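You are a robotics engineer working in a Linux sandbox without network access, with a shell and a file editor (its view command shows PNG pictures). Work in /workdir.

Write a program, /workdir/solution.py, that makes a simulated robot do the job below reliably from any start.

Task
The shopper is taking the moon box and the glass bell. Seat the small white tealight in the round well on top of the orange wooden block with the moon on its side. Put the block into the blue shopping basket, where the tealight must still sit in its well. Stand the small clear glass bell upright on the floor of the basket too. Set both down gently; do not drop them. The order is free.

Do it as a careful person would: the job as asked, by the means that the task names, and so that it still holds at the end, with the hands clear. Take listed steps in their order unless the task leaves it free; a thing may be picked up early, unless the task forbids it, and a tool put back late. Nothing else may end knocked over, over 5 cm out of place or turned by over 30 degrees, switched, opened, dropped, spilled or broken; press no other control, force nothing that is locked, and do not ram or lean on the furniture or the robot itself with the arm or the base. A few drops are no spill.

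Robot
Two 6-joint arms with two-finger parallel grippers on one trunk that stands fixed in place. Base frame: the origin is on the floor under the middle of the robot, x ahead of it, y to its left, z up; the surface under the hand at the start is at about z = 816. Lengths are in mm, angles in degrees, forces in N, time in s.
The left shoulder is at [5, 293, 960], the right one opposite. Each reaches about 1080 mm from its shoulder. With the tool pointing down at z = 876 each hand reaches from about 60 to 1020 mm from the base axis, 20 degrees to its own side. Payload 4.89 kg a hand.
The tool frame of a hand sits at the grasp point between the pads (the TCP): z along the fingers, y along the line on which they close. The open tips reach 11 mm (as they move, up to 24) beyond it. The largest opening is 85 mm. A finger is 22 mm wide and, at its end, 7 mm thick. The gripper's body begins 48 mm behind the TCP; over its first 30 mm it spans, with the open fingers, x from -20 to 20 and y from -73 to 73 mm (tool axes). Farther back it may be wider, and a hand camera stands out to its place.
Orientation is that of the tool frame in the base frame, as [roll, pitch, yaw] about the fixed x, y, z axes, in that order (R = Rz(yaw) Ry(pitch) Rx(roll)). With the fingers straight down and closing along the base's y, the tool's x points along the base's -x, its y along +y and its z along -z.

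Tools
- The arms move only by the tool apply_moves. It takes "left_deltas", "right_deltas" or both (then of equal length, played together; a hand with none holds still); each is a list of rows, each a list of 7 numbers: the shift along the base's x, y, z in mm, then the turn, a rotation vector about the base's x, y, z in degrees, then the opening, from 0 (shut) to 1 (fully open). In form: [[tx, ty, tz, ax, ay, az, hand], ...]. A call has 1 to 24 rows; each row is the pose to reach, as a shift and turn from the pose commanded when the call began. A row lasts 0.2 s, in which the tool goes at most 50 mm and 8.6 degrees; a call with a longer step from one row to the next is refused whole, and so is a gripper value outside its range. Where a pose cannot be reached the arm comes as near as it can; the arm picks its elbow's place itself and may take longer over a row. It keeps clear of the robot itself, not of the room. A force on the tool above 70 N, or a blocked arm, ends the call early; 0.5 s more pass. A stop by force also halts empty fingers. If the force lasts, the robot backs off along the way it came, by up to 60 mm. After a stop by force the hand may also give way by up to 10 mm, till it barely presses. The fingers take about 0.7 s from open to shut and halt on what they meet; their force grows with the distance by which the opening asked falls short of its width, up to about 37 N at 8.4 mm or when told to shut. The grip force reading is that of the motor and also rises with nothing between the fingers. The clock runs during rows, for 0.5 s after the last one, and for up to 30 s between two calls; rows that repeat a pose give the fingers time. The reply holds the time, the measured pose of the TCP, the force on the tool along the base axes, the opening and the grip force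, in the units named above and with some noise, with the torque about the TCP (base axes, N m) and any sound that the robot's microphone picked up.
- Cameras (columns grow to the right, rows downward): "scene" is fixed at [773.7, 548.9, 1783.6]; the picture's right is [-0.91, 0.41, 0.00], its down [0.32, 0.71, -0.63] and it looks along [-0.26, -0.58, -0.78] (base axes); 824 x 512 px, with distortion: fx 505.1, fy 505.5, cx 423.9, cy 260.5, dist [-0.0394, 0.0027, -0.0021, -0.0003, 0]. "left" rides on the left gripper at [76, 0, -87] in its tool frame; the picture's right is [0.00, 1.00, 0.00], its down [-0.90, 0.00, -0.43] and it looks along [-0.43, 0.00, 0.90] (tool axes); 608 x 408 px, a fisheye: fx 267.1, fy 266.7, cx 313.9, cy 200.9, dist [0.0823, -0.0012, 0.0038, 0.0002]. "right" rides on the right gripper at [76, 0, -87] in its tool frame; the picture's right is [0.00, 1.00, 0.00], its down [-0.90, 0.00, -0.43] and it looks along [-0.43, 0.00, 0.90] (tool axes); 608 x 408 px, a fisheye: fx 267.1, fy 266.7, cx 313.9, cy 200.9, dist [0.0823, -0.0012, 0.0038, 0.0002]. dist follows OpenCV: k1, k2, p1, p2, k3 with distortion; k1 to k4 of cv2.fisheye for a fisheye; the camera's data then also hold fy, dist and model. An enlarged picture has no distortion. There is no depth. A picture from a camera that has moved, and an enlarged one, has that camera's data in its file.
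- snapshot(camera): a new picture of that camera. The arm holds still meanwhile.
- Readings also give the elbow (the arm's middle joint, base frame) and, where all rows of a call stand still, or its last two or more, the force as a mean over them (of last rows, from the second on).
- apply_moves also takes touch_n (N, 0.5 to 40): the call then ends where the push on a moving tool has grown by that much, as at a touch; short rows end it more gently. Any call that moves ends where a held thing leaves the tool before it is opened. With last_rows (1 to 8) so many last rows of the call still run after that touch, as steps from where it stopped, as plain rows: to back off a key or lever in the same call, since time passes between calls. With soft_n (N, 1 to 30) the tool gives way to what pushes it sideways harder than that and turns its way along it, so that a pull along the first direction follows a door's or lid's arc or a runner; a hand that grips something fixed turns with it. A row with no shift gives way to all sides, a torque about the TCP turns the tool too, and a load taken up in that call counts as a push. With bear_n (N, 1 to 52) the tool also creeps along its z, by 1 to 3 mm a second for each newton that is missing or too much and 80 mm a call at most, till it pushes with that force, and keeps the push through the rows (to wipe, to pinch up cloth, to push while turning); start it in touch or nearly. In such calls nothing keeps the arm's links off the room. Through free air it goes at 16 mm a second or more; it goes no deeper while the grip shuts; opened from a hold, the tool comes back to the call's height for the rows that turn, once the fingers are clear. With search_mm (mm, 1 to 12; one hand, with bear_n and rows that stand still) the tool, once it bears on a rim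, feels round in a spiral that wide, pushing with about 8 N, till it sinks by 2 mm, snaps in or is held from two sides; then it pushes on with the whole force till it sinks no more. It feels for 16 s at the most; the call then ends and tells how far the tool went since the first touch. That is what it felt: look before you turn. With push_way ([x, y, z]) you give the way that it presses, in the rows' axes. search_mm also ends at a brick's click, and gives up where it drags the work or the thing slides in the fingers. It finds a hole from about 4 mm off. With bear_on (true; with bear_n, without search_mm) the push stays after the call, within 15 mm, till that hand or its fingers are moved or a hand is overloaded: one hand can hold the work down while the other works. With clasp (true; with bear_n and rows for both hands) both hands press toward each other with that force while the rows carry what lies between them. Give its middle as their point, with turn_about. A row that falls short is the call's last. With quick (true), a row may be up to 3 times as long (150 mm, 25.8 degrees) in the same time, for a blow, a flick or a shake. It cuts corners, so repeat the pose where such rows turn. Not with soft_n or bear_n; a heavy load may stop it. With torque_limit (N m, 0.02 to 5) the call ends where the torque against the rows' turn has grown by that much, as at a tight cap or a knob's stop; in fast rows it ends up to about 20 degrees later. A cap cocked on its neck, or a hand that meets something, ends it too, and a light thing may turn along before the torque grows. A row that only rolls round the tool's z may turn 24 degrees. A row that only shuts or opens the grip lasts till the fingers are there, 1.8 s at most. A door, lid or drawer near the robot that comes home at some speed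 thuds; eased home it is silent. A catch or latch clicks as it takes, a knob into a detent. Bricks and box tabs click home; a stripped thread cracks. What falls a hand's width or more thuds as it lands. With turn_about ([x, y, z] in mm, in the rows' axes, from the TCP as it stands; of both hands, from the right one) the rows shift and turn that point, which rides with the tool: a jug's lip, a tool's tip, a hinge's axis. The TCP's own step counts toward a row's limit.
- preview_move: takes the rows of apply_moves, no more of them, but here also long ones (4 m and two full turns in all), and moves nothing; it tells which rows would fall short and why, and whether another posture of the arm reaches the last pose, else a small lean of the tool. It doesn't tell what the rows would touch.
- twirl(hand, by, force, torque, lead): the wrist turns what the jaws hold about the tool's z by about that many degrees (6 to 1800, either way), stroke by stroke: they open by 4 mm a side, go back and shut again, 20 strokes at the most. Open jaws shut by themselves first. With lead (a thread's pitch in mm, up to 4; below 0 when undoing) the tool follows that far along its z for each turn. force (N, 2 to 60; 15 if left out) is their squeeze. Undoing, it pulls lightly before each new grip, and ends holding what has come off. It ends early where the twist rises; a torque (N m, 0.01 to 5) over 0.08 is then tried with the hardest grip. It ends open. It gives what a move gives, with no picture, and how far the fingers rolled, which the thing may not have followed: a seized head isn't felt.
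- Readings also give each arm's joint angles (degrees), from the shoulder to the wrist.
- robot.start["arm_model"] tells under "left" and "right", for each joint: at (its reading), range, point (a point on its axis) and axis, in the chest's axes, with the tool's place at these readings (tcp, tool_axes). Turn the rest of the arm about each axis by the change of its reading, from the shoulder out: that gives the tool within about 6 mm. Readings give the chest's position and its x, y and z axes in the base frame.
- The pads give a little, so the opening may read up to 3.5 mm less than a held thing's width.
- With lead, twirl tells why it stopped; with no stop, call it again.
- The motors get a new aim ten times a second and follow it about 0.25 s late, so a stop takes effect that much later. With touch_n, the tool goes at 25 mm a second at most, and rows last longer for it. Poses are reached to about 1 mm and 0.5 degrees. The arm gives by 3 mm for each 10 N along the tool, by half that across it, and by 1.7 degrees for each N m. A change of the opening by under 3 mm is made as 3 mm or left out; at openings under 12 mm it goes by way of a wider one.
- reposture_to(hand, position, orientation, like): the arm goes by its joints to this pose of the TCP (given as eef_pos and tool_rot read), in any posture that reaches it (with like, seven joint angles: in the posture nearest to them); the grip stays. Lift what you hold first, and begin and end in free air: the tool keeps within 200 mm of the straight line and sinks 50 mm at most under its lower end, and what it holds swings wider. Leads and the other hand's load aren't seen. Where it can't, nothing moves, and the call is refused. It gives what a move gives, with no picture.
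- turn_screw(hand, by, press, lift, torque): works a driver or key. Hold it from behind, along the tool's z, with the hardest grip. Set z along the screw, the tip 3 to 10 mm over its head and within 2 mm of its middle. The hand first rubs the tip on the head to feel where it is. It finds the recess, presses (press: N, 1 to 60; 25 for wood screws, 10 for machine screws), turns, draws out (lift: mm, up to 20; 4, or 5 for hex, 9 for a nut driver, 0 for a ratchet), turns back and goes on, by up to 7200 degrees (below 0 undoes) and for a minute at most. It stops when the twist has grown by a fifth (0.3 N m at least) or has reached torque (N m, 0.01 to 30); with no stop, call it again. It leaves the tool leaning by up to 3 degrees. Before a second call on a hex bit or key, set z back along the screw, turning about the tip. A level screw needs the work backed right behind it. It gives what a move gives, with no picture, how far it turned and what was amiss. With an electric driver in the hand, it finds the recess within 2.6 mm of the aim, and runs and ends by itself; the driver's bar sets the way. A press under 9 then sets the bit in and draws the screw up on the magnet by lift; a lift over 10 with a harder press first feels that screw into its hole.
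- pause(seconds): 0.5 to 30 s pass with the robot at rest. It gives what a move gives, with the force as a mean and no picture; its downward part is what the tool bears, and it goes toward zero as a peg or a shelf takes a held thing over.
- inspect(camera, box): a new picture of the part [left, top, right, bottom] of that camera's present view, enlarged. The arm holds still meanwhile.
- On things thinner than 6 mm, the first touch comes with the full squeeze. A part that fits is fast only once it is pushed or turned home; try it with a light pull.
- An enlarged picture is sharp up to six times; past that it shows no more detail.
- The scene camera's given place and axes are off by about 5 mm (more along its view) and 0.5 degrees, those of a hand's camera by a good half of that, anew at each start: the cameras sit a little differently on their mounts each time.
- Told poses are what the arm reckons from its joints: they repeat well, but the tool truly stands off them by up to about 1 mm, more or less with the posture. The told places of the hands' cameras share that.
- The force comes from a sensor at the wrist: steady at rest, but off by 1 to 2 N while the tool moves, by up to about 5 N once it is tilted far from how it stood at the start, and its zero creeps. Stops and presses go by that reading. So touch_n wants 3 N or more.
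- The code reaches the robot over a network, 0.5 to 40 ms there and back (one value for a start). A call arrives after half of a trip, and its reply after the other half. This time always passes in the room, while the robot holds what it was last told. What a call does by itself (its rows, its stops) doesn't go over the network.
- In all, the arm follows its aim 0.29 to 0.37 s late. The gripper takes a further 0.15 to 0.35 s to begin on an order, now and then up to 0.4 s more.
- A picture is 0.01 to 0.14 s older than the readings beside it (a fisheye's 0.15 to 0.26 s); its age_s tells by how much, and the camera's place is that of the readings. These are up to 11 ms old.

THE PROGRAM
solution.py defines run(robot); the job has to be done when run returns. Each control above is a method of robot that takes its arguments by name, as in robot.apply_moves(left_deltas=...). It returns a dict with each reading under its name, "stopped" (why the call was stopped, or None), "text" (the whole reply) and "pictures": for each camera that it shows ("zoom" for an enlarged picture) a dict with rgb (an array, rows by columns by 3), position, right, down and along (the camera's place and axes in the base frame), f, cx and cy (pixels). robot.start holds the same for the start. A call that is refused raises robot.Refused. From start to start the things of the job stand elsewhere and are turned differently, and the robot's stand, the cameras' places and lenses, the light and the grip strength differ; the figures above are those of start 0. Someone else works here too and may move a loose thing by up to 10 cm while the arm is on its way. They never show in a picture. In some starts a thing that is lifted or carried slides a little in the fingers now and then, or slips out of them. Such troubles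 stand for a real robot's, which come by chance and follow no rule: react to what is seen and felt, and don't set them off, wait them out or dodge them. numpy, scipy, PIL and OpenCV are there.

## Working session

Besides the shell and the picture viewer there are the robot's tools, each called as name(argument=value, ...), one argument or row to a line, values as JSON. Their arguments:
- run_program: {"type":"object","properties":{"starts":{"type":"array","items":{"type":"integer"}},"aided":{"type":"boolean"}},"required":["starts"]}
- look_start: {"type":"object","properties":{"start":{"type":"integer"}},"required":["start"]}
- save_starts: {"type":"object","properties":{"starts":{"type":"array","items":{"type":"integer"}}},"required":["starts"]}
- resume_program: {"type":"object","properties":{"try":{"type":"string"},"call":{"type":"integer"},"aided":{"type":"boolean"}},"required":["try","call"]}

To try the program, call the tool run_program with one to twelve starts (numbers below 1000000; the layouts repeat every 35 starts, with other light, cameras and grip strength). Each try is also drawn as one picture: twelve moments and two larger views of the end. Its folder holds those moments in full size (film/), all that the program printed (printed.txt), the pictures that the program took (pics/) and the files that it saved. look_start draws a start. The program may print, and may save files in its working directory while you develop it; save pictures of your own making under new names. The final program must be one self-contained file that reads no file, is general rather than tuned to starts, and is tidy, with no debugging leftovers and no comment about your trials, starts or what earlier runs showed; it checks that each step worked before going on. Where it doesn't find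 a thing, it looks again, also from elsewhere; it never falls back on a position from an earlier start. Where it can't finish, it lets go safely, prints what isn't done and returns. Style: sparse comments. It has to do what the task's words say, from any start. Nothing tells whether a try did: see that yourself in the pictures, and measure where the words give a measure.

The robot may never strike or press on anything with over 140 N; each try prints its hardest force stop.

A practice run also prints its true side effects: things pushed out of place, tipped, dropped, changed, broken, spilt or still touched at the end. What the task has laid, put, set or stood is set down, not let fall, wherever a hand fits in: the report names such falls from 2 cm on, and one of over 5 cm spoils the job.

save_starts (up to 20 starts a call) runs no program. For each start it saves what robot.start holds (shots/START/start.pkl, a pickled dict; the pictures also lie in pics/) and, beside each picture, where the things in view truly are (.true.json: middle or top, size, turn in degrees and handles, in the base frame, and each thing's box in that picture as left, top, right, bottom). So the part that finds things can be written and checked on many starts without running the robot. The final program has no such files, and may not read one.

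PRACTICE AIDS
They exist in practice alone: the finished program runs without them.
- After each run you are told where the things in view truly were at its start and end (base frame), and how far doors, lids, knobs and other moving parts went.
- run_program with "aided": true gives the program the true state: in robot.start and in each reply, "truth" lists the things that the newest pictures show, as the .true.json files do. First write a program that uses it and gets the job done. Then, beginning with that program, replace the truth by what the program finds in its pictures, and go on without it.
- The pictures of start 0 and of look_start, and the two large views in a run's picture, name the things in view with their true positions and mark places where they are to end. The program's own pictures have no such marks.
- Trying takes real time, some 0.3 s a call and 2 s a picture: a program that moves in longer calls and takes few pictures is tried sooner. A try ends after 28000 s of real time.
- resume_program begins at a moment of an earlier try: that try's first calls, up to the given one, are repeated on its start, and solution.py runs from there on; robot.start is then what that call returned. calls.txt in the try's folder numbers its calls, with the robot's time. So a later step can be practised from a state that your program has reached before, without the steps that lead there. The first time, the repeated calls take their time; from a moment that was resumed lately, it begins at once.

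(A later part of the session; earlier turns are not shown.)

run_program(
  starts=[0,1],
  aided=true,
)

```text
start 0: the program ran to its end; ended at 233 s after 134 calls; force stops 0; side effects: none; picture: runs/008_start0/film.png
truly, at the start (base frame, mm): tealight middle [560.0, 151.0, 824.0], turned -87.0 degrees; moon box candle well top [783.0, 179.0, 864.0], turned -138.0 degrees; moon box middle [783.0, 179.0, 855.0], turned -133.0 degrees; shopping basket middle [655.0, -321.0, 931.0], turned 121.0 degrees; glass bell middle [487.0, 70.0, 852.0], turned -42.0 degrees; basket top [655.0, -321.0, 820.0], turned 121.0 degrees; shopping basket right handle middle [571.0, -183.0, 1050.0], turned to 90.0 degrees (shut 90.0, open -12.0)
truly, at the end (base frame, mm): tealight middle [691.0, -380.0, 876.0], turned -106.0 degrees; moon box candle well top [690.0, -378.0, 868.0], turned -154.0 degrees; moon box middle [690.0, -378.0, 859.0], turned -149.0 degrees; shopping basket middle [655.0, -321.0, 931.0], turned 121.0 degrees; glass bell middle [601.0, -279.0, 856.0], turned 43.0 degrees; basket top [655.0, -321.0, 820.0], turned 121.0 degrees; shopping basket right handle middle [571.0, -183.0, 1050.0], turned to 90.0 degrees (shut 90.0, open -12.0)
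truly, parts that move: shopping basket right handle turns from 90 (shut) to -12 (open) degrees: 90 at the start, 90 to 90 on the way, 90 at the end; shopping basket left handle turns from 90 (shut) to -12 (open) degrees: 90 at the start, 90 to 90 on the way, 90 at the end; cash box catch turns from 0 (shut) to 90 (open) degrees: 0 at the start, 0 to 0 on the way, 0 at the end; cash box lid turns from 0 (shut) to 100 (open) degrees: -0 at the start, -0 to -0 on the way, -0 at the end; cloth drawer slides from 0 (shut) to 340 (open) mm: 0 at the start, 0 to 0 on the way, 0 at the end; ink pad lid turns from 0 (shut) to 180 (open) degrees: 180 at the start, 180 to 180 on the way, 180 at the end; spray bottle trigger turns from 0 (shut) to 20 (open) degrees: -0 at the start, -0 to -0 on the way, -0 at the end
Done.

start 1: the program ran to its end; ended at 180 s after 102 calls; force stops 0; side effects: none; picture: runs/008_start1/film.png
truly, at the start (base frame, mm): tealight middle [718.0, 50.0, 824.0], turned 143.0 degrees; moon box candle well top [570.0, 89.0, 864.0], turned -38.0 degrees; moon box middle [570.0, 89.0, 855.0], turned -33.0 degrees; shopping basket middle [643.0, -282.0, 931.0], turned -55.0 degrees; glass bell middle [410.0, -69.0, 852.0], turned 118.0 degrees; basket top [643.0, -282.0, 820.0], turned -55.0 degrees; shopping basket left handle middle [551.0, -149.0, 1050.0], turned to 90.0 degrees (shut 90.0, open -12.0)
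truly, at the end (base frame, mm): tealight middle [682.0, -336.0, 876.0], turned 132.0 degrees; moon box candle well top [682.0, -337.0, 868.0], turned -60.0 degrees; moon box middle [682.0, -337.0, 859.0], turned -55.0 degrees; shopping basket middle [643.0, -282.0, 931.0], turned -55.0 degrees; glass bell middle [609.0, -229.0, 856.0], turned 124.0 degrees; basket top [643.0, -282.0, 820.0], turned -55.0 degrees; shopping basket left handle middle [551.0, -149.0, 1050.0], turned to 90.0 degrees (shut 90.0, open -12.0)
truly, parts that move: shopping basket left handle turns from 90 (shut) to -12 (open) degrees: 90 at the start, 90 to 90 on the way, 90 at the end; shopping basket right handle turns from 90 (shut) to -12 (open) degrees: 90 at the start, 90 to 90 on the way, 90 at the end; cash box catch turns from 0 (shut) to 90 (open) degrees: 0 at the start, 0 to 0 on the way, 0 at the end; cash box lid turns from 0 (shut) to 100 (open) degrees: -0 at the start, -0 to -0 on the way, -0 at the end; cloth drawer slides from 0 (shut) to 340 (open) mm: 0 at the start, 0 to 0 on the way, 0 at the end; spray bottle trigger turns from 0 (shut) to 20 (open) degrees: -0 at the start, -0 to -0 on the way, -0 at the end
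Done.
```

```bash
cd /workdir; ls; ls dev; wc -l dev/p1.py dev/p2.py dev/p3.py dev/shim.py; cat dev/mk.sh; cat dev/p1.py
```

```text
dev
pics
runs
shots
solution.py
start0
a.jpg
a.png
aided1.py
b.jpg
base.py
c.jpg
d.jpg
geo.py
lib.py
mk.sh
mont.py
mounts.pkl
p1.py
p1_old.py
p2.py
p3.py
sheet.py
shim.py
summ.py
t_b2.py
t_basket.py
t_block.py
t_disc.py
  279 dev/p1.py
  344 dev/p2.py
  530 dev/p3.py
   55 dev/shim.py
 1208 total
#!/bin/bash
cd /workdir/dev; if [ "$1" = final ]; then cat p1.py p2.py p3.py > ../solution.py; else cat p1.py p2.py p3.py shim.py > ../solution.py; fi
cd /tmp; python3 -c "import runpy; runpy.run_path('/workdir/solution.py')"
"""Seat the tealight in the moon box, then put the box and the glass bell into the basket."""
import functools
import itertools
from collections import namedtuple

import cv2
import numpy as np
from scipy import ndimage
from scipy.optimize import least_squares
from scipy.spatial import cKDTree
from scipy.spatial.transform import Rotation

TABLE = 816.0
BLOCK_SIDE, BLOCK_HEIGHT, WELL_RADIUS, WELL_DEPTH = 80.0, 78.0, 22.5, 30.0
LIGHT_RADIUS, LIGHT_HEIGHT = 19.0, 16.0
BELL_RADIUS, BELL_HEIGHT, STEM_WIDTH = 24.0, 73.0, 8.0
BASKET_RIM, BASKET_FOOT = np.array([215.0, 150.0]), np.array([170.0, 105.0])  # half sizes
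BASKET_HEIGHT, BASKET_FLOOR = 240.0, 4.0
FULL_GAP = 85.0
CLUTTER_TOP = TABLE + 112  # what is carried stays above this
UP = np.array([0.0, 0.0, 1.0])

# The tool points down, leans by tilt about its closing line and is turned by yaw about the vertical.
Pose = namedtuple('Pose', 'p yaw tilt', defaults=(0.0,))


class Trouble(Exception):
    """A step did not work out; the job looks again and goes on from what it finds."""


class OutOfReach(Trouble):
    """No pose was found for a step."""


def wrap(angle, period=360.0):
    return (angle + period / 2) % period - period / 2


def turn(yaw):
    c, s = np.cos(np.radians(yaw)), np.sin(np.radians(yaw))
    return np.array([[c, -s, 0.0], [s, c, 0.0], [0.0, 0.0, 1.0]])


def tool_axes(yaw, tilt):
    c, s = np.cos(np.radians(tilt)), np.sin(np.radians(tilt))
    return turn(yaw) @ np.array([[-c, 0.0, -s], [0.0, 1.0, 0.0], [s, 0.0, -c]])


def at(xy, z):
    return np.array([xy[0], xy[1], z], float)


def dist(a, b):
    return float(np.hypot(a[0] - b[0], a[1] - b[1]))


def between(a, b, t):
    return Pose(*(u + (v - u) * t for u, v in zip(a, b)))


def rows_needed(a, b, step):
    spin = np.hypot(b.yaw - a.yaw, b.tilt - a.tilt)
    return max(1, int(np.ceil(max(np.linalg.norm(b.p - a.p) / step, spin / 7.5))))


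def raised(pose, by):
    return pose._replace(p=pose.p + UP * by)


def tip_reach(gap):
    """How far the finger tips stand beyond the TCP at this opening."""
    return float(np.interp(gap, [0, 12, 25, 38, 51, 68, 85], [24.2, 24.7, 24.5, 23.4, 21.5, 17.2, 11.3]))


@functools.cache
def hand_balls(gap):
    """The hand as balls (x, y, z, radius) in the tool frame."""
    y, z = gap / 2, tip_reach(gap)
    finger = [(x, y + out, z - back, r) for x in (-7, 7)
              for out, back, r in ((3, 4, 4), (4, 13, 5), (5, 22, 6), (7, 32, 8), (15, 46, 13))]
    finger += [(0, y / 2 + 32, -58, 20), (0, 48, -75, 20)]
    body = [(0, 0, z, 42) for z in (-90, -120, -150, -180)]
    camera = [(55, 0, -105, 14), (82, 0, -98, 23), (-45, 0, -100, 22)]
    return np.array(finger + [(x, -y, z, r) for x, y, z, r in finger] + body + camera, float)


def basket_distance(basket, points):
    """Distance from points to the basket's walls, outside or inside."""
    q = np.abs((points[:, :2] - basket[:2]) @ turn(basket[2])[:2, :2])
    height = points[:, 2] - TABLE
    share = np.clip(height / (BASKET_HEIGHT - 30), 0, 1)[:, None]
    d = q - (BASKET_FOOT + (BASKET_RIM - BASKET_FOOT) * share - 30)
    outside = np.linalg.norm(np.maximum(d, 0), axis=1) + np.minimum(d.max(1), 0) - 30
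    side = np.maximum(outside, -outside - 4 - 16 * share[:, 0])
    above = height - BASKET_HEIGHT
    return np.where(above > 0, np.hypot(np.maximum(side, 0), above), side)


def in_basket(basket, xy):
    return bool(np.all(np.abs((np.array(xy[:2]) - basket[:2]) @ turn(basket[2])[:2, :2]) < BASKET_FOOT))


# What a hand holds: the thing, the TCP's height over its foot, the grip's tilt and gap, and where it stood.
Load = namedtuple('Load', 'thing hang tilt gap origin')


class Arm:
    UPPER, FORE, SIDE, WRIST, TOOL = 425.0, 392.0, 134.0, 100.0, 242.0
    STRETCH, SPIN = 804.0, 165.0

    def __init__(self, job, name):
        self.job, self.robot, self.name = job, job.robot, name
        start = self.robot.start
        self.base = np.array(start['chest position']) + start['arm_model'][name]['point'][0]
        self.inward = -1.0 if name == 'left' else 1.0
        self.rest = Pose(self.base + (270, -30 * self.inward, 320), 0.0)
        self.opening = 1.0
        self.load = None
        self.mount = np.zeros(6)  # the camera's shift and turn from its told place
        self.calibrated = False
        self.views = []

    def reading(self, key):
        return self.job.readings[f'{self.name}_{key}']

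    @property
    def gap(self):
        return self.reading('finger_gap')

    @property
    def rotation(self):
        return Rotation.from_euler('xyz', self.reading('tool_rot'), degrees=True)

    @property
    def pose(self):
        axes, p = self.rotation.as_matrix(), np.array(self.reading('eef_pos'))
        heading = self.heading(p - self.TOOL * axes[:, 2])
        yaw = heading + wrap(np.degrees(np.arctan2(-axes[0, 1], axes[1, 1])) - heading)
        return Pose(p, yaw, float(np.degrees(np.arctan2(axes[2, 0], -axes[2, 2]))))

    def heading(self, p):
        """Direction of the arm's plane when its wrist is over p."""
        lateral = np.arcsin(self.SIDE / max(dist(p, self.base), self.SIDE))
        return float(np.degrees(np.arctan2(p[1] - self.base[1], p[0] - self.base[0]) - self.inward * lateral))

    def links(self, pose):
        """The arm as balls (x, y, z, radius), or None where the pose is out of reach."""
        along = tool_axes(pose.yaw, pose.tilt)[:, 2]
        head = pose.p - self.TOOL * along
        heading = self.heading(head)
        ahead, left, _ = turn(heading).T
        link = (along @ ahead) * UP - along[2] * ahead
        link /= np.linalg.norm(link)
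        wrist = head - self.WRIST * link
        r, z = (wrist - self.base) @ ahead, wrist[2] - self.base[2]
        span = np.hypot(r, z)
        if span > self.STRETCH or r < 60 or abs(pose.yaw - heading) > self.SPIN:
            return None
        rise = np.arctan2(z, r) + np.arccos((self.UPPER ** 2 + span ** 2 - self.FORE ** 2) / (2 * self.UPPER * span))
        elbow = self.base + self.UPPER * (np.cos(rise) * ahead + np.sin(rise) * UP)
        inside = self.inward * left
        bars = np.array([(self.base + 138 * inside, elbow + 138 * inside), (elbow, wrist - 127 * inside),
                         (wrist - 150 * inside, wrist), (head, wrist - 25 * link)])
        t = np.linspace(0, 1, 12)[:, None]
        centres = bars[:, :1] * (1 - t) + bars[:, 1:] * t
        return np.c_[centres.reshape(-1, 3), np.repeat([62, 48, 45, 43], len(t))]

    def hand(self, pose, gap):
        balls = hand_balls(round(gap))
        balls = np.c_[balls[:, :3] @ tool_axes(pose.yaw, pose.tilt).T + pose.p, balls[:, 3]]
        if self.load:
            radius = self.load.thing.radius
            balls = np.vstack([balls, (*(pose.p - UP * (self.load.hang - radius * 0.55)), radius * 1.1)])
        return balls

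    def room(self, pose, gap=None):
        """Clearance of arm, hand and load from the basket; far below zero where the pose is out of reach."""
        links = self.links(pose)
        if links is None:
            return -1000.0
        if self.job.basket is None:
            return 1000.0
        balls = np.vstack([links, self.hand(pose, self.gap if gap is None else gap)])
        return float((basket_distance(self.job.basket, balls[:, :3]) - balls[:, 3]).min())

    def pulled_in(self, pose):
        """The pose, shifted toward the shoulder as far as the arm's reach needs it."""
        inward = at(self.base - pose.p, 0) / dist(self.base, pose.p)
        shifted = (pose._replace(p=pose.p + inward * d) for d in range(0, 400, 3))
        return next((s for s in shifted if self.links(s) is not None), pose)

    def route(self, goal):
        """Stations that lead up, across and down to the goal, clear of the clutter and the basket."""
        start = self.pose
        low = CLUTTER_TOP + (self.load.hang if self.load else tip_reach(self.gap))
        margin = min(12.0, self.room(goal) - 3, max(self.room(start) - 3, -15))
        for z in np.arange(max(low, min(start.p[2], goal.p[2])), 1400, 20):
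            def column(pose):
                heights = np.arange(pose.p[2] + 60, z, 60)
                return [self.pulled_in(pose._replace(p=at(pose.p, h))) for h in (*heights, z) if h > pose.p[2] + 1]

            stations = column(start) + column(goal)[::-1] + [goal]
            legs = zip([start] + stations, stations)
            samples = [between(a, b, t) for a, b in legs for t in np.linspace(0, 1, rows_needed(a, b, 25) + 1)[1:]]
            if all(self.room(pose) > margin or np.linalg.norm(pose.p - start.p) < 10 for pose in samples):
                return stations
        raise Trouble(f'the {self.name} hand has no free way to {np.round(goal.p)}')

    def play(self, stations, step, **options):
        """Run through the stations; returns why the arm was stopped, if it was."""
        poses, last = [], self.pose
        for pose in stations:
            count = rows_needed(last, pose, step)
            poses += [between(last, pose, (i + 1) / count) for i in range(count)]
            last = pose
        for first in range(0, len(poses), 22):
            here, back = self.pose.p, self.rotation.inv()
            rows = []
            for pose in poses[first:first + 22]:
                spin = (Rotation.from_matrix(tool_axes(pose.yaw, pose.tilt)) * back).as_rotvec(degrees=True)
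                rows.append([*(pose.p - here).tolist(), *spin.tolist(), self.opening])
            stopped = self.job.note(self.robot.apply_moves(**{f'{self.name}_deltas': rows}, **options))
            self.check_load()
            if stopped:
                return stopped
        return None

    def check_load(self):
        if self.load and self.gap < self.load.gap - 4:
            thing, self.load = self.load.thing, None
            self.job.lost(thing, self.pose.p)
            raise Trouble(f'the {thing.name} slipped out of the {self.name} hand')

    def move(self, *stations, step=40.0):
        stopped = self.play(stations, step)
        if stopped:
            raise Trouble(f'the {self.name} hand was stopped: {stopped}')

    def travel(self, goal):
        self.move(*self.route(goal), step=30.0 if self.load else 42.0)

    def settle(self, pose):
        for _ in range(3):
            if np.linalg.norm(self.pose.p - pose.p) < 0.5:
                break
            self.move(pose, step=15.0)

    def feel(self, pose, step):
        """Go to the pose, ending at a touch; tells whether there was one."""
        return self.play([pose], step, touch_n=3.5) is not None

    def set_gap(self, gap):
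        self.opening = float(np.clip(gap / FULL_GAP, 0, 1))
        self.job.note(self.robot.apply_moves(**{f'{self.name}_deltas': [[0.0] * 6 + [self.opening]] * 2}))

    def look(self):
        view = View(self.robot.snapshot(camera=self.name)['pictures'][self.name], self)
        if self.load:
            thing, foot = self.load.thing, self.pose.p[2] - self.load.hang
            size = (thing.width / 2 + 4,) * 2 + (thing.corner,)
            view.hide(placed(rounded([(*size, -3), (*size, thing.height + 2)], 3), (*self.pose.p[:2], self.pose.yaw, foot)))
        self.views = self.views[-5:] + [view]
        return view

    def look_at(self, target, height, spin=None):
        """A picture of a point from about that height over it, with the wrist turned by about spin."""
        heading = self.heading(target)
        spin = np.clip(self.pose.yaw - self.heading(self.pose.p), -150, 150) if spin is None else spin
        tilt = self.load.tilt if self.load else 0.0
        shifts = range(-200, 201, 20)
        options = sorted(itertools.product(shifts, shifts, (0, 50, 110, 170, 240), (0, -45, 45, -100, 100)),
                         key=lambda o: np.hypot(o[0], o[1]) + o[2] + 2 * abs(o[3]))
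        for dx, dy, dz, more in options:
            pose = Pose(target + (dx, dy, height + dz), heading + spin + more, tilt)
            x, y, z = (target - pose.p) @ tool_axes(pose.yaw, pose.tilt) - (76, 0, -87)
            if -0.1 < -x / z < 0.6 and abs(y) < 0.5 * z and self.room(pose) > 18:
                self.travel(pose)
                return self.look()
        raise OutOfReach(f'the {self.name} hand cannot look at {np.round(target)}')
```

```bash
cd /workdir; cat dev/p2.py
```

```text
class View:
    """One picture, of a hand's fisheye camera or (with no arm) of the scene camera."""

    def __init__(self, picture, arm=None):
        self.mount = arm.mount if arm else np.zeros(6)
        self.rgb = picture['rgb'].astype(np.float32)
        self.position = np.array(picture['position'], float)
        self.axes = np.array([picture[k] for k in ('right', 'down', 'along')], float)
        self.focal = np.array([picture['f'], picture.get('fy', picture['f'])])
        self.middle = np.array([picture['cx'], picture['cy']])
        self.fisheye = picture.get('model') == 'fisheye'
        self.lens = np.array(picture.get('dist', np.zeros(5)), float)
        self.open = np.ones(self.rgb.shape[:2], np.uint8)
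        if self.fisheye:
            cv2.circle(self.open, tuple(int(c) for c in self.middle), int(1.17 * self.focal[0]) + 150, 0, 300)
        if arm:
            self.hide_hand(arm.pose, arm.gap)

    def project(self, points, mount=None):
        mount = self.mount if mount is None else mount
        skew = Rotation.from_rotvec(mount[3:], degrees=True).as_matrix()
        q = ((points - self.position) @ self.axes.T - mount[:3]) @ skew
        side = np.maximum(np.hypot(q[..., 0], q[..., 1]), 1e-9)
        angle = np.minimum(np.arctan2(side, q[..., 2]), 1.5 if self.fisheye else 1.0)
        if self.fisheye:
            radius = angle * np.polyval([*self.lens[3::-1], 1.0], angle ** 2)
        else:
            radius = np.tan(angle) * np.polyval([*self.lens[1::-1], 1.0], np.tan(angle) ** 2)
        return q[..., :2] * (radius / side)[..., None] * self.focal + self.middle

    def hide(self, corners):
        t = np.linspace(0, 1, 5)[:, None, None, None]
        edges = (corners[:, None] * t + corners[None] * (1 - t)).reshape(-1, 3)
        cv2.fillConvexPoly(self.open, cv2.convexHull(self.project(edges).astype(np.int32)), 0)

    def hide_hand(self, pose, gap):
        y, z = gap / 2, tip_reach(gap)
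        parts = [[(13, y - 2, z + 1), (13, y + 10, z + 1), (13, y - 2, z - 40), (13, y + 18, z - 36)],
                 [(20, y - 2, z - 44), (15, y + 32, z - 40), (20, 14, -68), (20, 68, -75)],
                 [(18, 0, -54), (18, 30, -56), (36, 0, -84), (32, 32, -84)]]
        for part in parts:
            for side in (-1, 1):
                corners = np.array([(s * x, side * y, z) for x, y, z in part for s in (-1, 1)], float)
                self.hide(corners @ tool_axes(pose.yaw, pose.tilt).T + pose.p)

    @staticmethod
    def sample(image, pixels):
        pixels = pixels.astype(np.float32)
        return cv2.remap(image, pixels[..., 0], pixels[..., 1], cv2.INTER_LINEAR, borderMode=cv2.BORDER_REPLICATE)

    def shows(self, pixels):
        pixels = pixels.astype(np.float32)
        return cv2.remap(self.open, pixels[..., 0], pixels[..., 1], cv2.INTER_NEAREST) > 0

    def plan(self, places):
        """The colours at a grid of places, and which of them are in sight."""
        pixels = self.project(places)
        return self.sample(self.rgb, pixels), self.shows(pixels)


def grid(centre, z, half, cell):
    steps = np.arange(-half, half + cell / 2, cell)
    x, y = np.meshgrid(centre[0] + steps, centre[1] + steps, indexing='ij')
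    return np.dstack([x, y, np.full_like(x, z)])


def blur(image, sigma):
    return cv2.GaussianBlur(image, (0, 0), sigma)


def brightness(rgb):
    return np.log(rgb.mean(-1) + 10)


def yellowness(rgb):
    return np.log((rgb[..., 1] + 10) / (rgb[..., 2] + 10))


def redness(rgb):
    return np.log((rgb[..., 0] + 10) / (rgb[..., 1] + 10))


def orangeness(rgb):
    return (rgb[..., 0] - rgb[..., 2]) / 100


def saturation(rgb):
    return np.log((rgb.max(-1) + 10) / (rgb.min(-1) + 10))


def is_orange(rgb):
    return (redness(rgb) > 0.2) & (redness(rgb) < 0.75) & (yellowness(rgb) > 0.35)


def is_blue(rgb):
    return (yellowness(rgb) < -0.18) & (redness(rgb) < 0.0)


def rounded(layers, count=6):
    """Points of a body given as layers (half length, half width, corner radius, height)."""
    points = []
    for a, b, radius, z in layers:
        for k, (sx, sy) in enumerate(((1, 1), (-1, 1), (-1, -1), (1, -1))):
            angles = (k + np.linspace(0, 1, count)) * np.pi / 2
            points += [(sx * (a - radius) + radius * np.cos(t), sy * (b - radius) + radius * np.sin(t), z)
                       for t in angles]
    return np.array(points)


def lathe(profile):
    return rounded([(radius, radius, radius, z) for radius, z in profile], 13)


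# A thing's outline is where its channel falls by at least `step` from inside to outside.
Shape = namedtuple('Shape', 'points channel step')
BLOCK = Shape(rounded([(37, 37, 1, 0), (39.1, 39.1, 2.1, 0.9), (40, 40, 3, 3), (40, 40, 3, 75),
                       (39.1, 39.1, 2.1, 77.1), (37, 37, 1, 78)]), orangeness, 0.15)
LIGHT = Shape(lathe([(18.2, 15.5)]), brightness, 0.06)
BELL = Shape(lathe([(24, 1), (24, 2), (19, 22), (16, 29), (11, 33)]), yellowness, 0.02)
BASKET = Shape(rounded([(*BASKET_FOOT, 25, 0), (*BASKET_RIM, 45, 215), (*BASKET_RIM, 45, 230),
                        (*(BASKET_RIM - 5), 42, 238)]), None, 0)

Edges = namedtuple('Edges', 'view points pixels normals share')


def placed(points, place):
    """Points of a thing that stands at place = (x, y, yaw, z)."""
    return points @ turn(place[2]).T + (place[0], place[1], place[3])


def outline(view, shape, place, count=120):
    """The shape's silhouette: its points in the thing's frame, their pixels and outward normals."""
    rays = placed(shape.points, place) - view.position
    flat = rays[:, :2] / np.maximum(-rays[:, 2:], 5)
    hull = cv2.convexHull(flat.astype(np.float32), returnPoints=False).ravel()
    hull = np.r_[hull, hull[0]]
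    way = np.r_[0, np.cumsum(np.linalg.norm(np.diff(flat[hull], axis=0), axis=1))]
    stops = np.linspace(0, way[-1], count, endpoint=False)
    points = np.column_stack([np.interp(stops, way, c) for c in shape.points[hull].T])
    pixels = view.project(placed(points, place))
    normals = (np.roll(pixels, -1, 0) - np.roll(pixels, 1, 0))[:, ::-1] * (1, -1)
    normals /= np.linalg.norm(normals, axis=1, keepdims=True) + 1e-9
    return points, pixels, normals * np.sign(np.sum(normals * (pixels - pixels.mean(0))))


def trace(view, image, shape, place, reach):
    """Find the edge across the expected silhouette, up to reach pixels to either side."""
    points, pixels, normals = outline(view, shape, place)
    offsets = np.arange(-reach - 3, reach + 3.1, 0.25)
    lines = pixels[:, None] + normals[:, None] * offsets[:, None]
    profile = view.sample(image, lines)
    fall = -ndimage.gaussian_filter1d(profile, 4, axis=1, order=1)[:, 12:-12]
    best = fall.argmax(1)
    rows = np.arange(len(best))
    visible = view.shows(lines).all(1)
    good = visible & (profile[rows, best] - profile[rows, best + 24] > shape.step)
    good &= (best > 0) & (best < fall.shape[1] - 1)
    return Edges(view, points[good], lines[rows, best + 12][good], normals[good], visible.mean())


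def misfit(edges, place, mount=None):
    return np.sum((edges.view.project(placed(edges.points, place), mount) - edges.pixels) * edges.normals, axis=1)


Fit = namedtuple('Fit', 'place edges support')


def fit(view, shape, place, slack=8.0):
    """Refine a place that is known to slack mm; support is the share of the silhouette that is found."""
    place = np.array(place, float)
    image = blur(shape.channel(view.rgb), 1.2 if shape is BELL else 0.6)
    scale = view.focal[0] / np.linalg.norm(at(place, place[3]) - view.position)
    free = np.array([1.0, 1.0, shape is BLOCK, 0.0])
    for reach in (slack * scale + 2, slack * scale / 2 + 3, 3 * scale + 2):
        edges = trace(view, image, shape, place, round(reach))
        if len(edges.points) < 15:
            return Fit(place, edges, 0.0)

        def errors(v):  # v[3] lets the outline be a little wider or narrower all round
            return np.r_[misfit(edges, place + v * free) + v[3] * scale, v[:3] * 0.05, v[3] * 1.5]

        result = least_squares(errors, np.zeros(4), loss='cauchy', f_scale=max(1.0, reach / 5), max_nfev=15)
        place += result.x * free
    agree = np.abs(result.fun[:-4]) < max(1.2, 1.2 * scale)
    edges = edges._replace(points=edges.points[agree], pixels=edges.pixels[agree], normals=edges.normals[agree])
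    return Fit(place, edges, agree.sum() / 120 if abs(result.x[3]) < 3.5 else 0.0)


def calibrate(sightings):
    """The camera's error on its mount, from the block as seen from several sides at each of its places."""
    def errors(v):
        parts = [v[:3] / 3.0, v[3:6] / 0.3]
        for i, group in enumerate(sightings):
            place = np.r_[v[6 + 3 * i:9 + 3 * i], group[0].place[3]]
            parts += [misfit(seen.edges, place, v[:6]) * 0.35 for seen in group]
        return np.concatenate(parts)

    guess = np.concatenate([sightings[0][0].edges.view.mount] + [group[-1].place[:3] for group in sightings])
    return least_squares(errors, guess, loss='soft_l1', f_scale=1.0, max_nfev=30).x[:6]


def block_candidates(view, floor=TABLE):
    """Places of the block that the orange patches of a picture suggest, best first."""
    places = grid(view.position, floor + BLOCK_HEIGHT * 0.7, 600, 4.0)
    rgb, shown = view.plan(places)
    count, labels, stats, _ = cv2.connectedComponentsWithStats(
        cv2.morphologyEx((is_orange(rgb) & shown).astype(np.uint8), cv2.MORPH_CLOSE, np.ones((5, 5))))
    fits = []
    for label in sorted(range(1, count), key=lambda k: -stats[k, cv2.CC_STAT_AREA])[:3]:
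        if stats[label, cv2.CC_STAT_AREA] * 16 > 0.3 * BLOCK_SIDE ** 2:
            x, y = places[labels == label].mean(0)[:2]
            fits += [fit(view, BLOCK, (x, y, yaw, floor), 18) for yaw in (0, 30, 60)]
    return sorted(fits, key=lambda f: -f.support)


def disc_candidates(view, shape, centre, half, floor=TABLE):
    """Scores and places of round patches that stand out all round as the tealight or the bell does."""
    cell = 2.0
    z, inner, outer = (15, 13, 23) if shape is LIGHT else (10, 14, 33)
    places = grid(centre, floor + z, half + 36, cell)
    rgb, shown = view.plan(places)
    rgb = blur(rgb, 1.0 if shape is LIGHT else 2.0)
    level = np.where(shown, shape.channel(rgb), np.nan)

    def ring(image, radius):
        angles = np.arange(16) * np.pi / 8
        shifts = np.rint(np.c_[np.cos(angles), np.sin(angles)] * radius / cell).astype(int)
        return np.array([np.roll(image, tuple(-shift), (0, 1)) for shift in shifts])

    rise = np.sort(np.nan_to_num(ring(level, inner) - ring(level, outer), nan=-1.0), axis=0)
    score = rise[4:9].mean(0)
    score[np.sort(ring(saturation(rgb), inner), axis=0)[10] > 0.42] = 0
    if shape is LIGHT:
        inside = np.sort(np.nan_to_num(np.r_[ring(level, inner), ring(level, 6)]), axis=0)
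        score -= inside[28] - inside[9]
    else:
        light = brightness(rgb)
        darker = np.median(ring(light, outer) - ring(light, inner), axis=0)
        score[(darker < -0.06) | (darker > 0.4)] = 0
    score[:18] = score[-18:] = score[:, :18] = score[:, -18:] = 0
    peaks = np.argwhere((score == ndimage.maximum_filter(score, 17)) & (score > shape.step * 0.8))
    found = [(float(score[i, j]), np.array([*places[i, j, :2], 0.0, floor])) for i, j in peaks]
    return sorted(found, key=lambda c: -c[0])


def fit_basket(views, guess=None):
    """The basket's (x, y, yaw) from its blue silhouette, and the share of that silhouette which agrees."""
    maps, middles = [], []
    for view in views:
        rgb = blur(view.rgb, 1.0)
        blue = is_blue(rgb) & (view.open > 0)
        rim = (rgb.max(-1) < 70) & (cv2.dilate(blue.astype(np.uint8), np.ones((15, 15))) > 0)
        patch = cv2.morphologyEx((blue | rim).astype(np.uint8), cv2.MORPH_CLOSE, np.ones((7, 7)))
        count, labels = cv2.connectedComponents(patch)
        places = grid((650, -100), TABLE + 120, 600, 10.0)
        hits = view.sample(labels.astype(np.float32), np.rint(view.project(places))).astype(int)
        hits[~view.shows(view.project(places))] = 0
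        sizes = np.bincount(hits.ravel(), minlength=count)[1:]
        if count < 2 or sizes.max() < 150:
            continue
        body = ndimage.binary_fill_holes(labels == sizes.argmax() + 1)
        middles.append(places[hits == sizes.argmax() + 1].mean(0)[:2])
        signed = ndimage.distance_transform_edt(~body) - ndimage.distance_transform_edt(body)
        maps.append((view, signed.astype(np.float32)))
    if not maps:
        return None, 0.0

    def solve(start):
        place = np.r_[start, TABLE]
        for scale in (12.0, 5.0, 2.0):
            traced = []
            for view, signed in maps:
                points, pixels, _ = outline(view, BASKET, place)
                traced.append((view, signed, points[view.shows(pixels[None])[0]]))

            def errors(v):
                return np.concatenate([ndimage.map_coordinates(
                    signed, view.project(placed(points, np.r_[v, TABLE])).T[::-1], order=1, mode='nearest')
                    for view, signed, points in traced] + [(v - start) * 0.01])

            result = least_squares(errors, place[:3], loss='cauchy', f_scale=scale, max_nfev=15)
            place[:3] = result.x
        return place[:3], float(np.mean(np.abs(result.fun) < 4))

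    starts = [np.r_[np.median(middles, axis=0), yaw] for yaw in (0, 45, 90, 135)] if guess is None else [guess]
    return max((solve(start) for start in starts), key=lambda found: found[1])


def light_in_well(view, block):
    """Whether the well shows pale wax rather than wood; None where it is out of sight."""
    places = grid(block, block[3] + BLOCK_HEIGHT - WELL_DEPTH + LIGHT_HEIGHT, 9, 1.5)
    rgb, shown = view.plan(places)
    if shown.mean() < 0.8:
        return None
    return bool(np.mean(saturation(rgb[shown]) < 0.42) > 0.75)


def counter_colour(rgb, shown):
    """The counter is the least warm of the large grey areas; the room's floor is a little warmer."""
    grey = rgb[shown & (saturation(rgb) < 0.3) & (rgb.mean(-1) > 70)]
    if len(grey) < 50:
        return np.full(3, 150.0)
    warmth = redness(grey) + yellowness(grey)
    low, high = np.percentile(warmth, (10, 40))
    return np.median(grey[(warmth >= low) & (warmth <= high)], axis=0)


def clutter(views, centre, spared=None):
    """Points around centre that look coloured or dark in every view; spared is a block to leave out."""
    places = np.vstack([grid(centre, z, 130, 5.0) for z in TABLE + np.arange(8, 100, 10)])
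    seen, free = np.zeros(places.shape[:2], int), np.zeros(places.shape[:2], bool)
    for view in views:
        counter = counter_colour(*view.plan(grid(centre, TABLE, 130, 5.0)))
        rgb = blur(view.rgb, 1.0)
        odd = np.hypot(redness(rgb) - redness(counter), yellowness(rgb) - yellowness(counter)) > 0.25
        odd |= brightness(rgb) < brightness(counter) - 0.7
        odd = cv2.morphologyEx(odd.astype(np.uint8), cv2.MORPH_CLOSE, np.ones((7, 7))).astype(np.float32)
        if spared is not None:
            silhouette = outline(view, BLOCK, spared)[1].astype(np.int32)
            cv2.fillPoly(odd, [silhouette], -1)
            cv2.polylines(odd, [silhouette], True, -1, 9)
        pixels = view.project(places)
        value, shown = view.sample(odd, np.rint(pixels)), view.shows(pixels)
        seen += shown & (value > 0)
        free |= shown & (value == 0)
    # A point counts only if there is something under it, within a few centimetres.
    solid = ((seen > 0) & ~free).reshape(10, -1, places.shape[1])
    for level in range(1, len(solid)):
        solid[level] &= ndimage.binary_dilation(solid[level - 1], iterations=4)
    return places[solid.reshape(places.shape[:2])]


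def bare_counter(view, places):
    """Which of the places show the bare counter top."""
    rgb, shown = view.plan(places)
    counter = counter_colour(rgb, shown)
    rgb = cv2.medianBlur(rgb, 3)
    warmth = redness(rgb) + yellowness(rgb) - redness(counter) - yellowness(counter)
    light = brightness(rgb) - brightness(counter)
    bare = (np.abs(blur(warmth, 1.0)) < 0.055) & (np.abs(redness(rgb) - redness(counter)) < 0.08)
    bare &= (light > -0.55) & (light < 0.3)
    return shown & ndimage.binary_closing(bare, np.ones((3, 3)))
```

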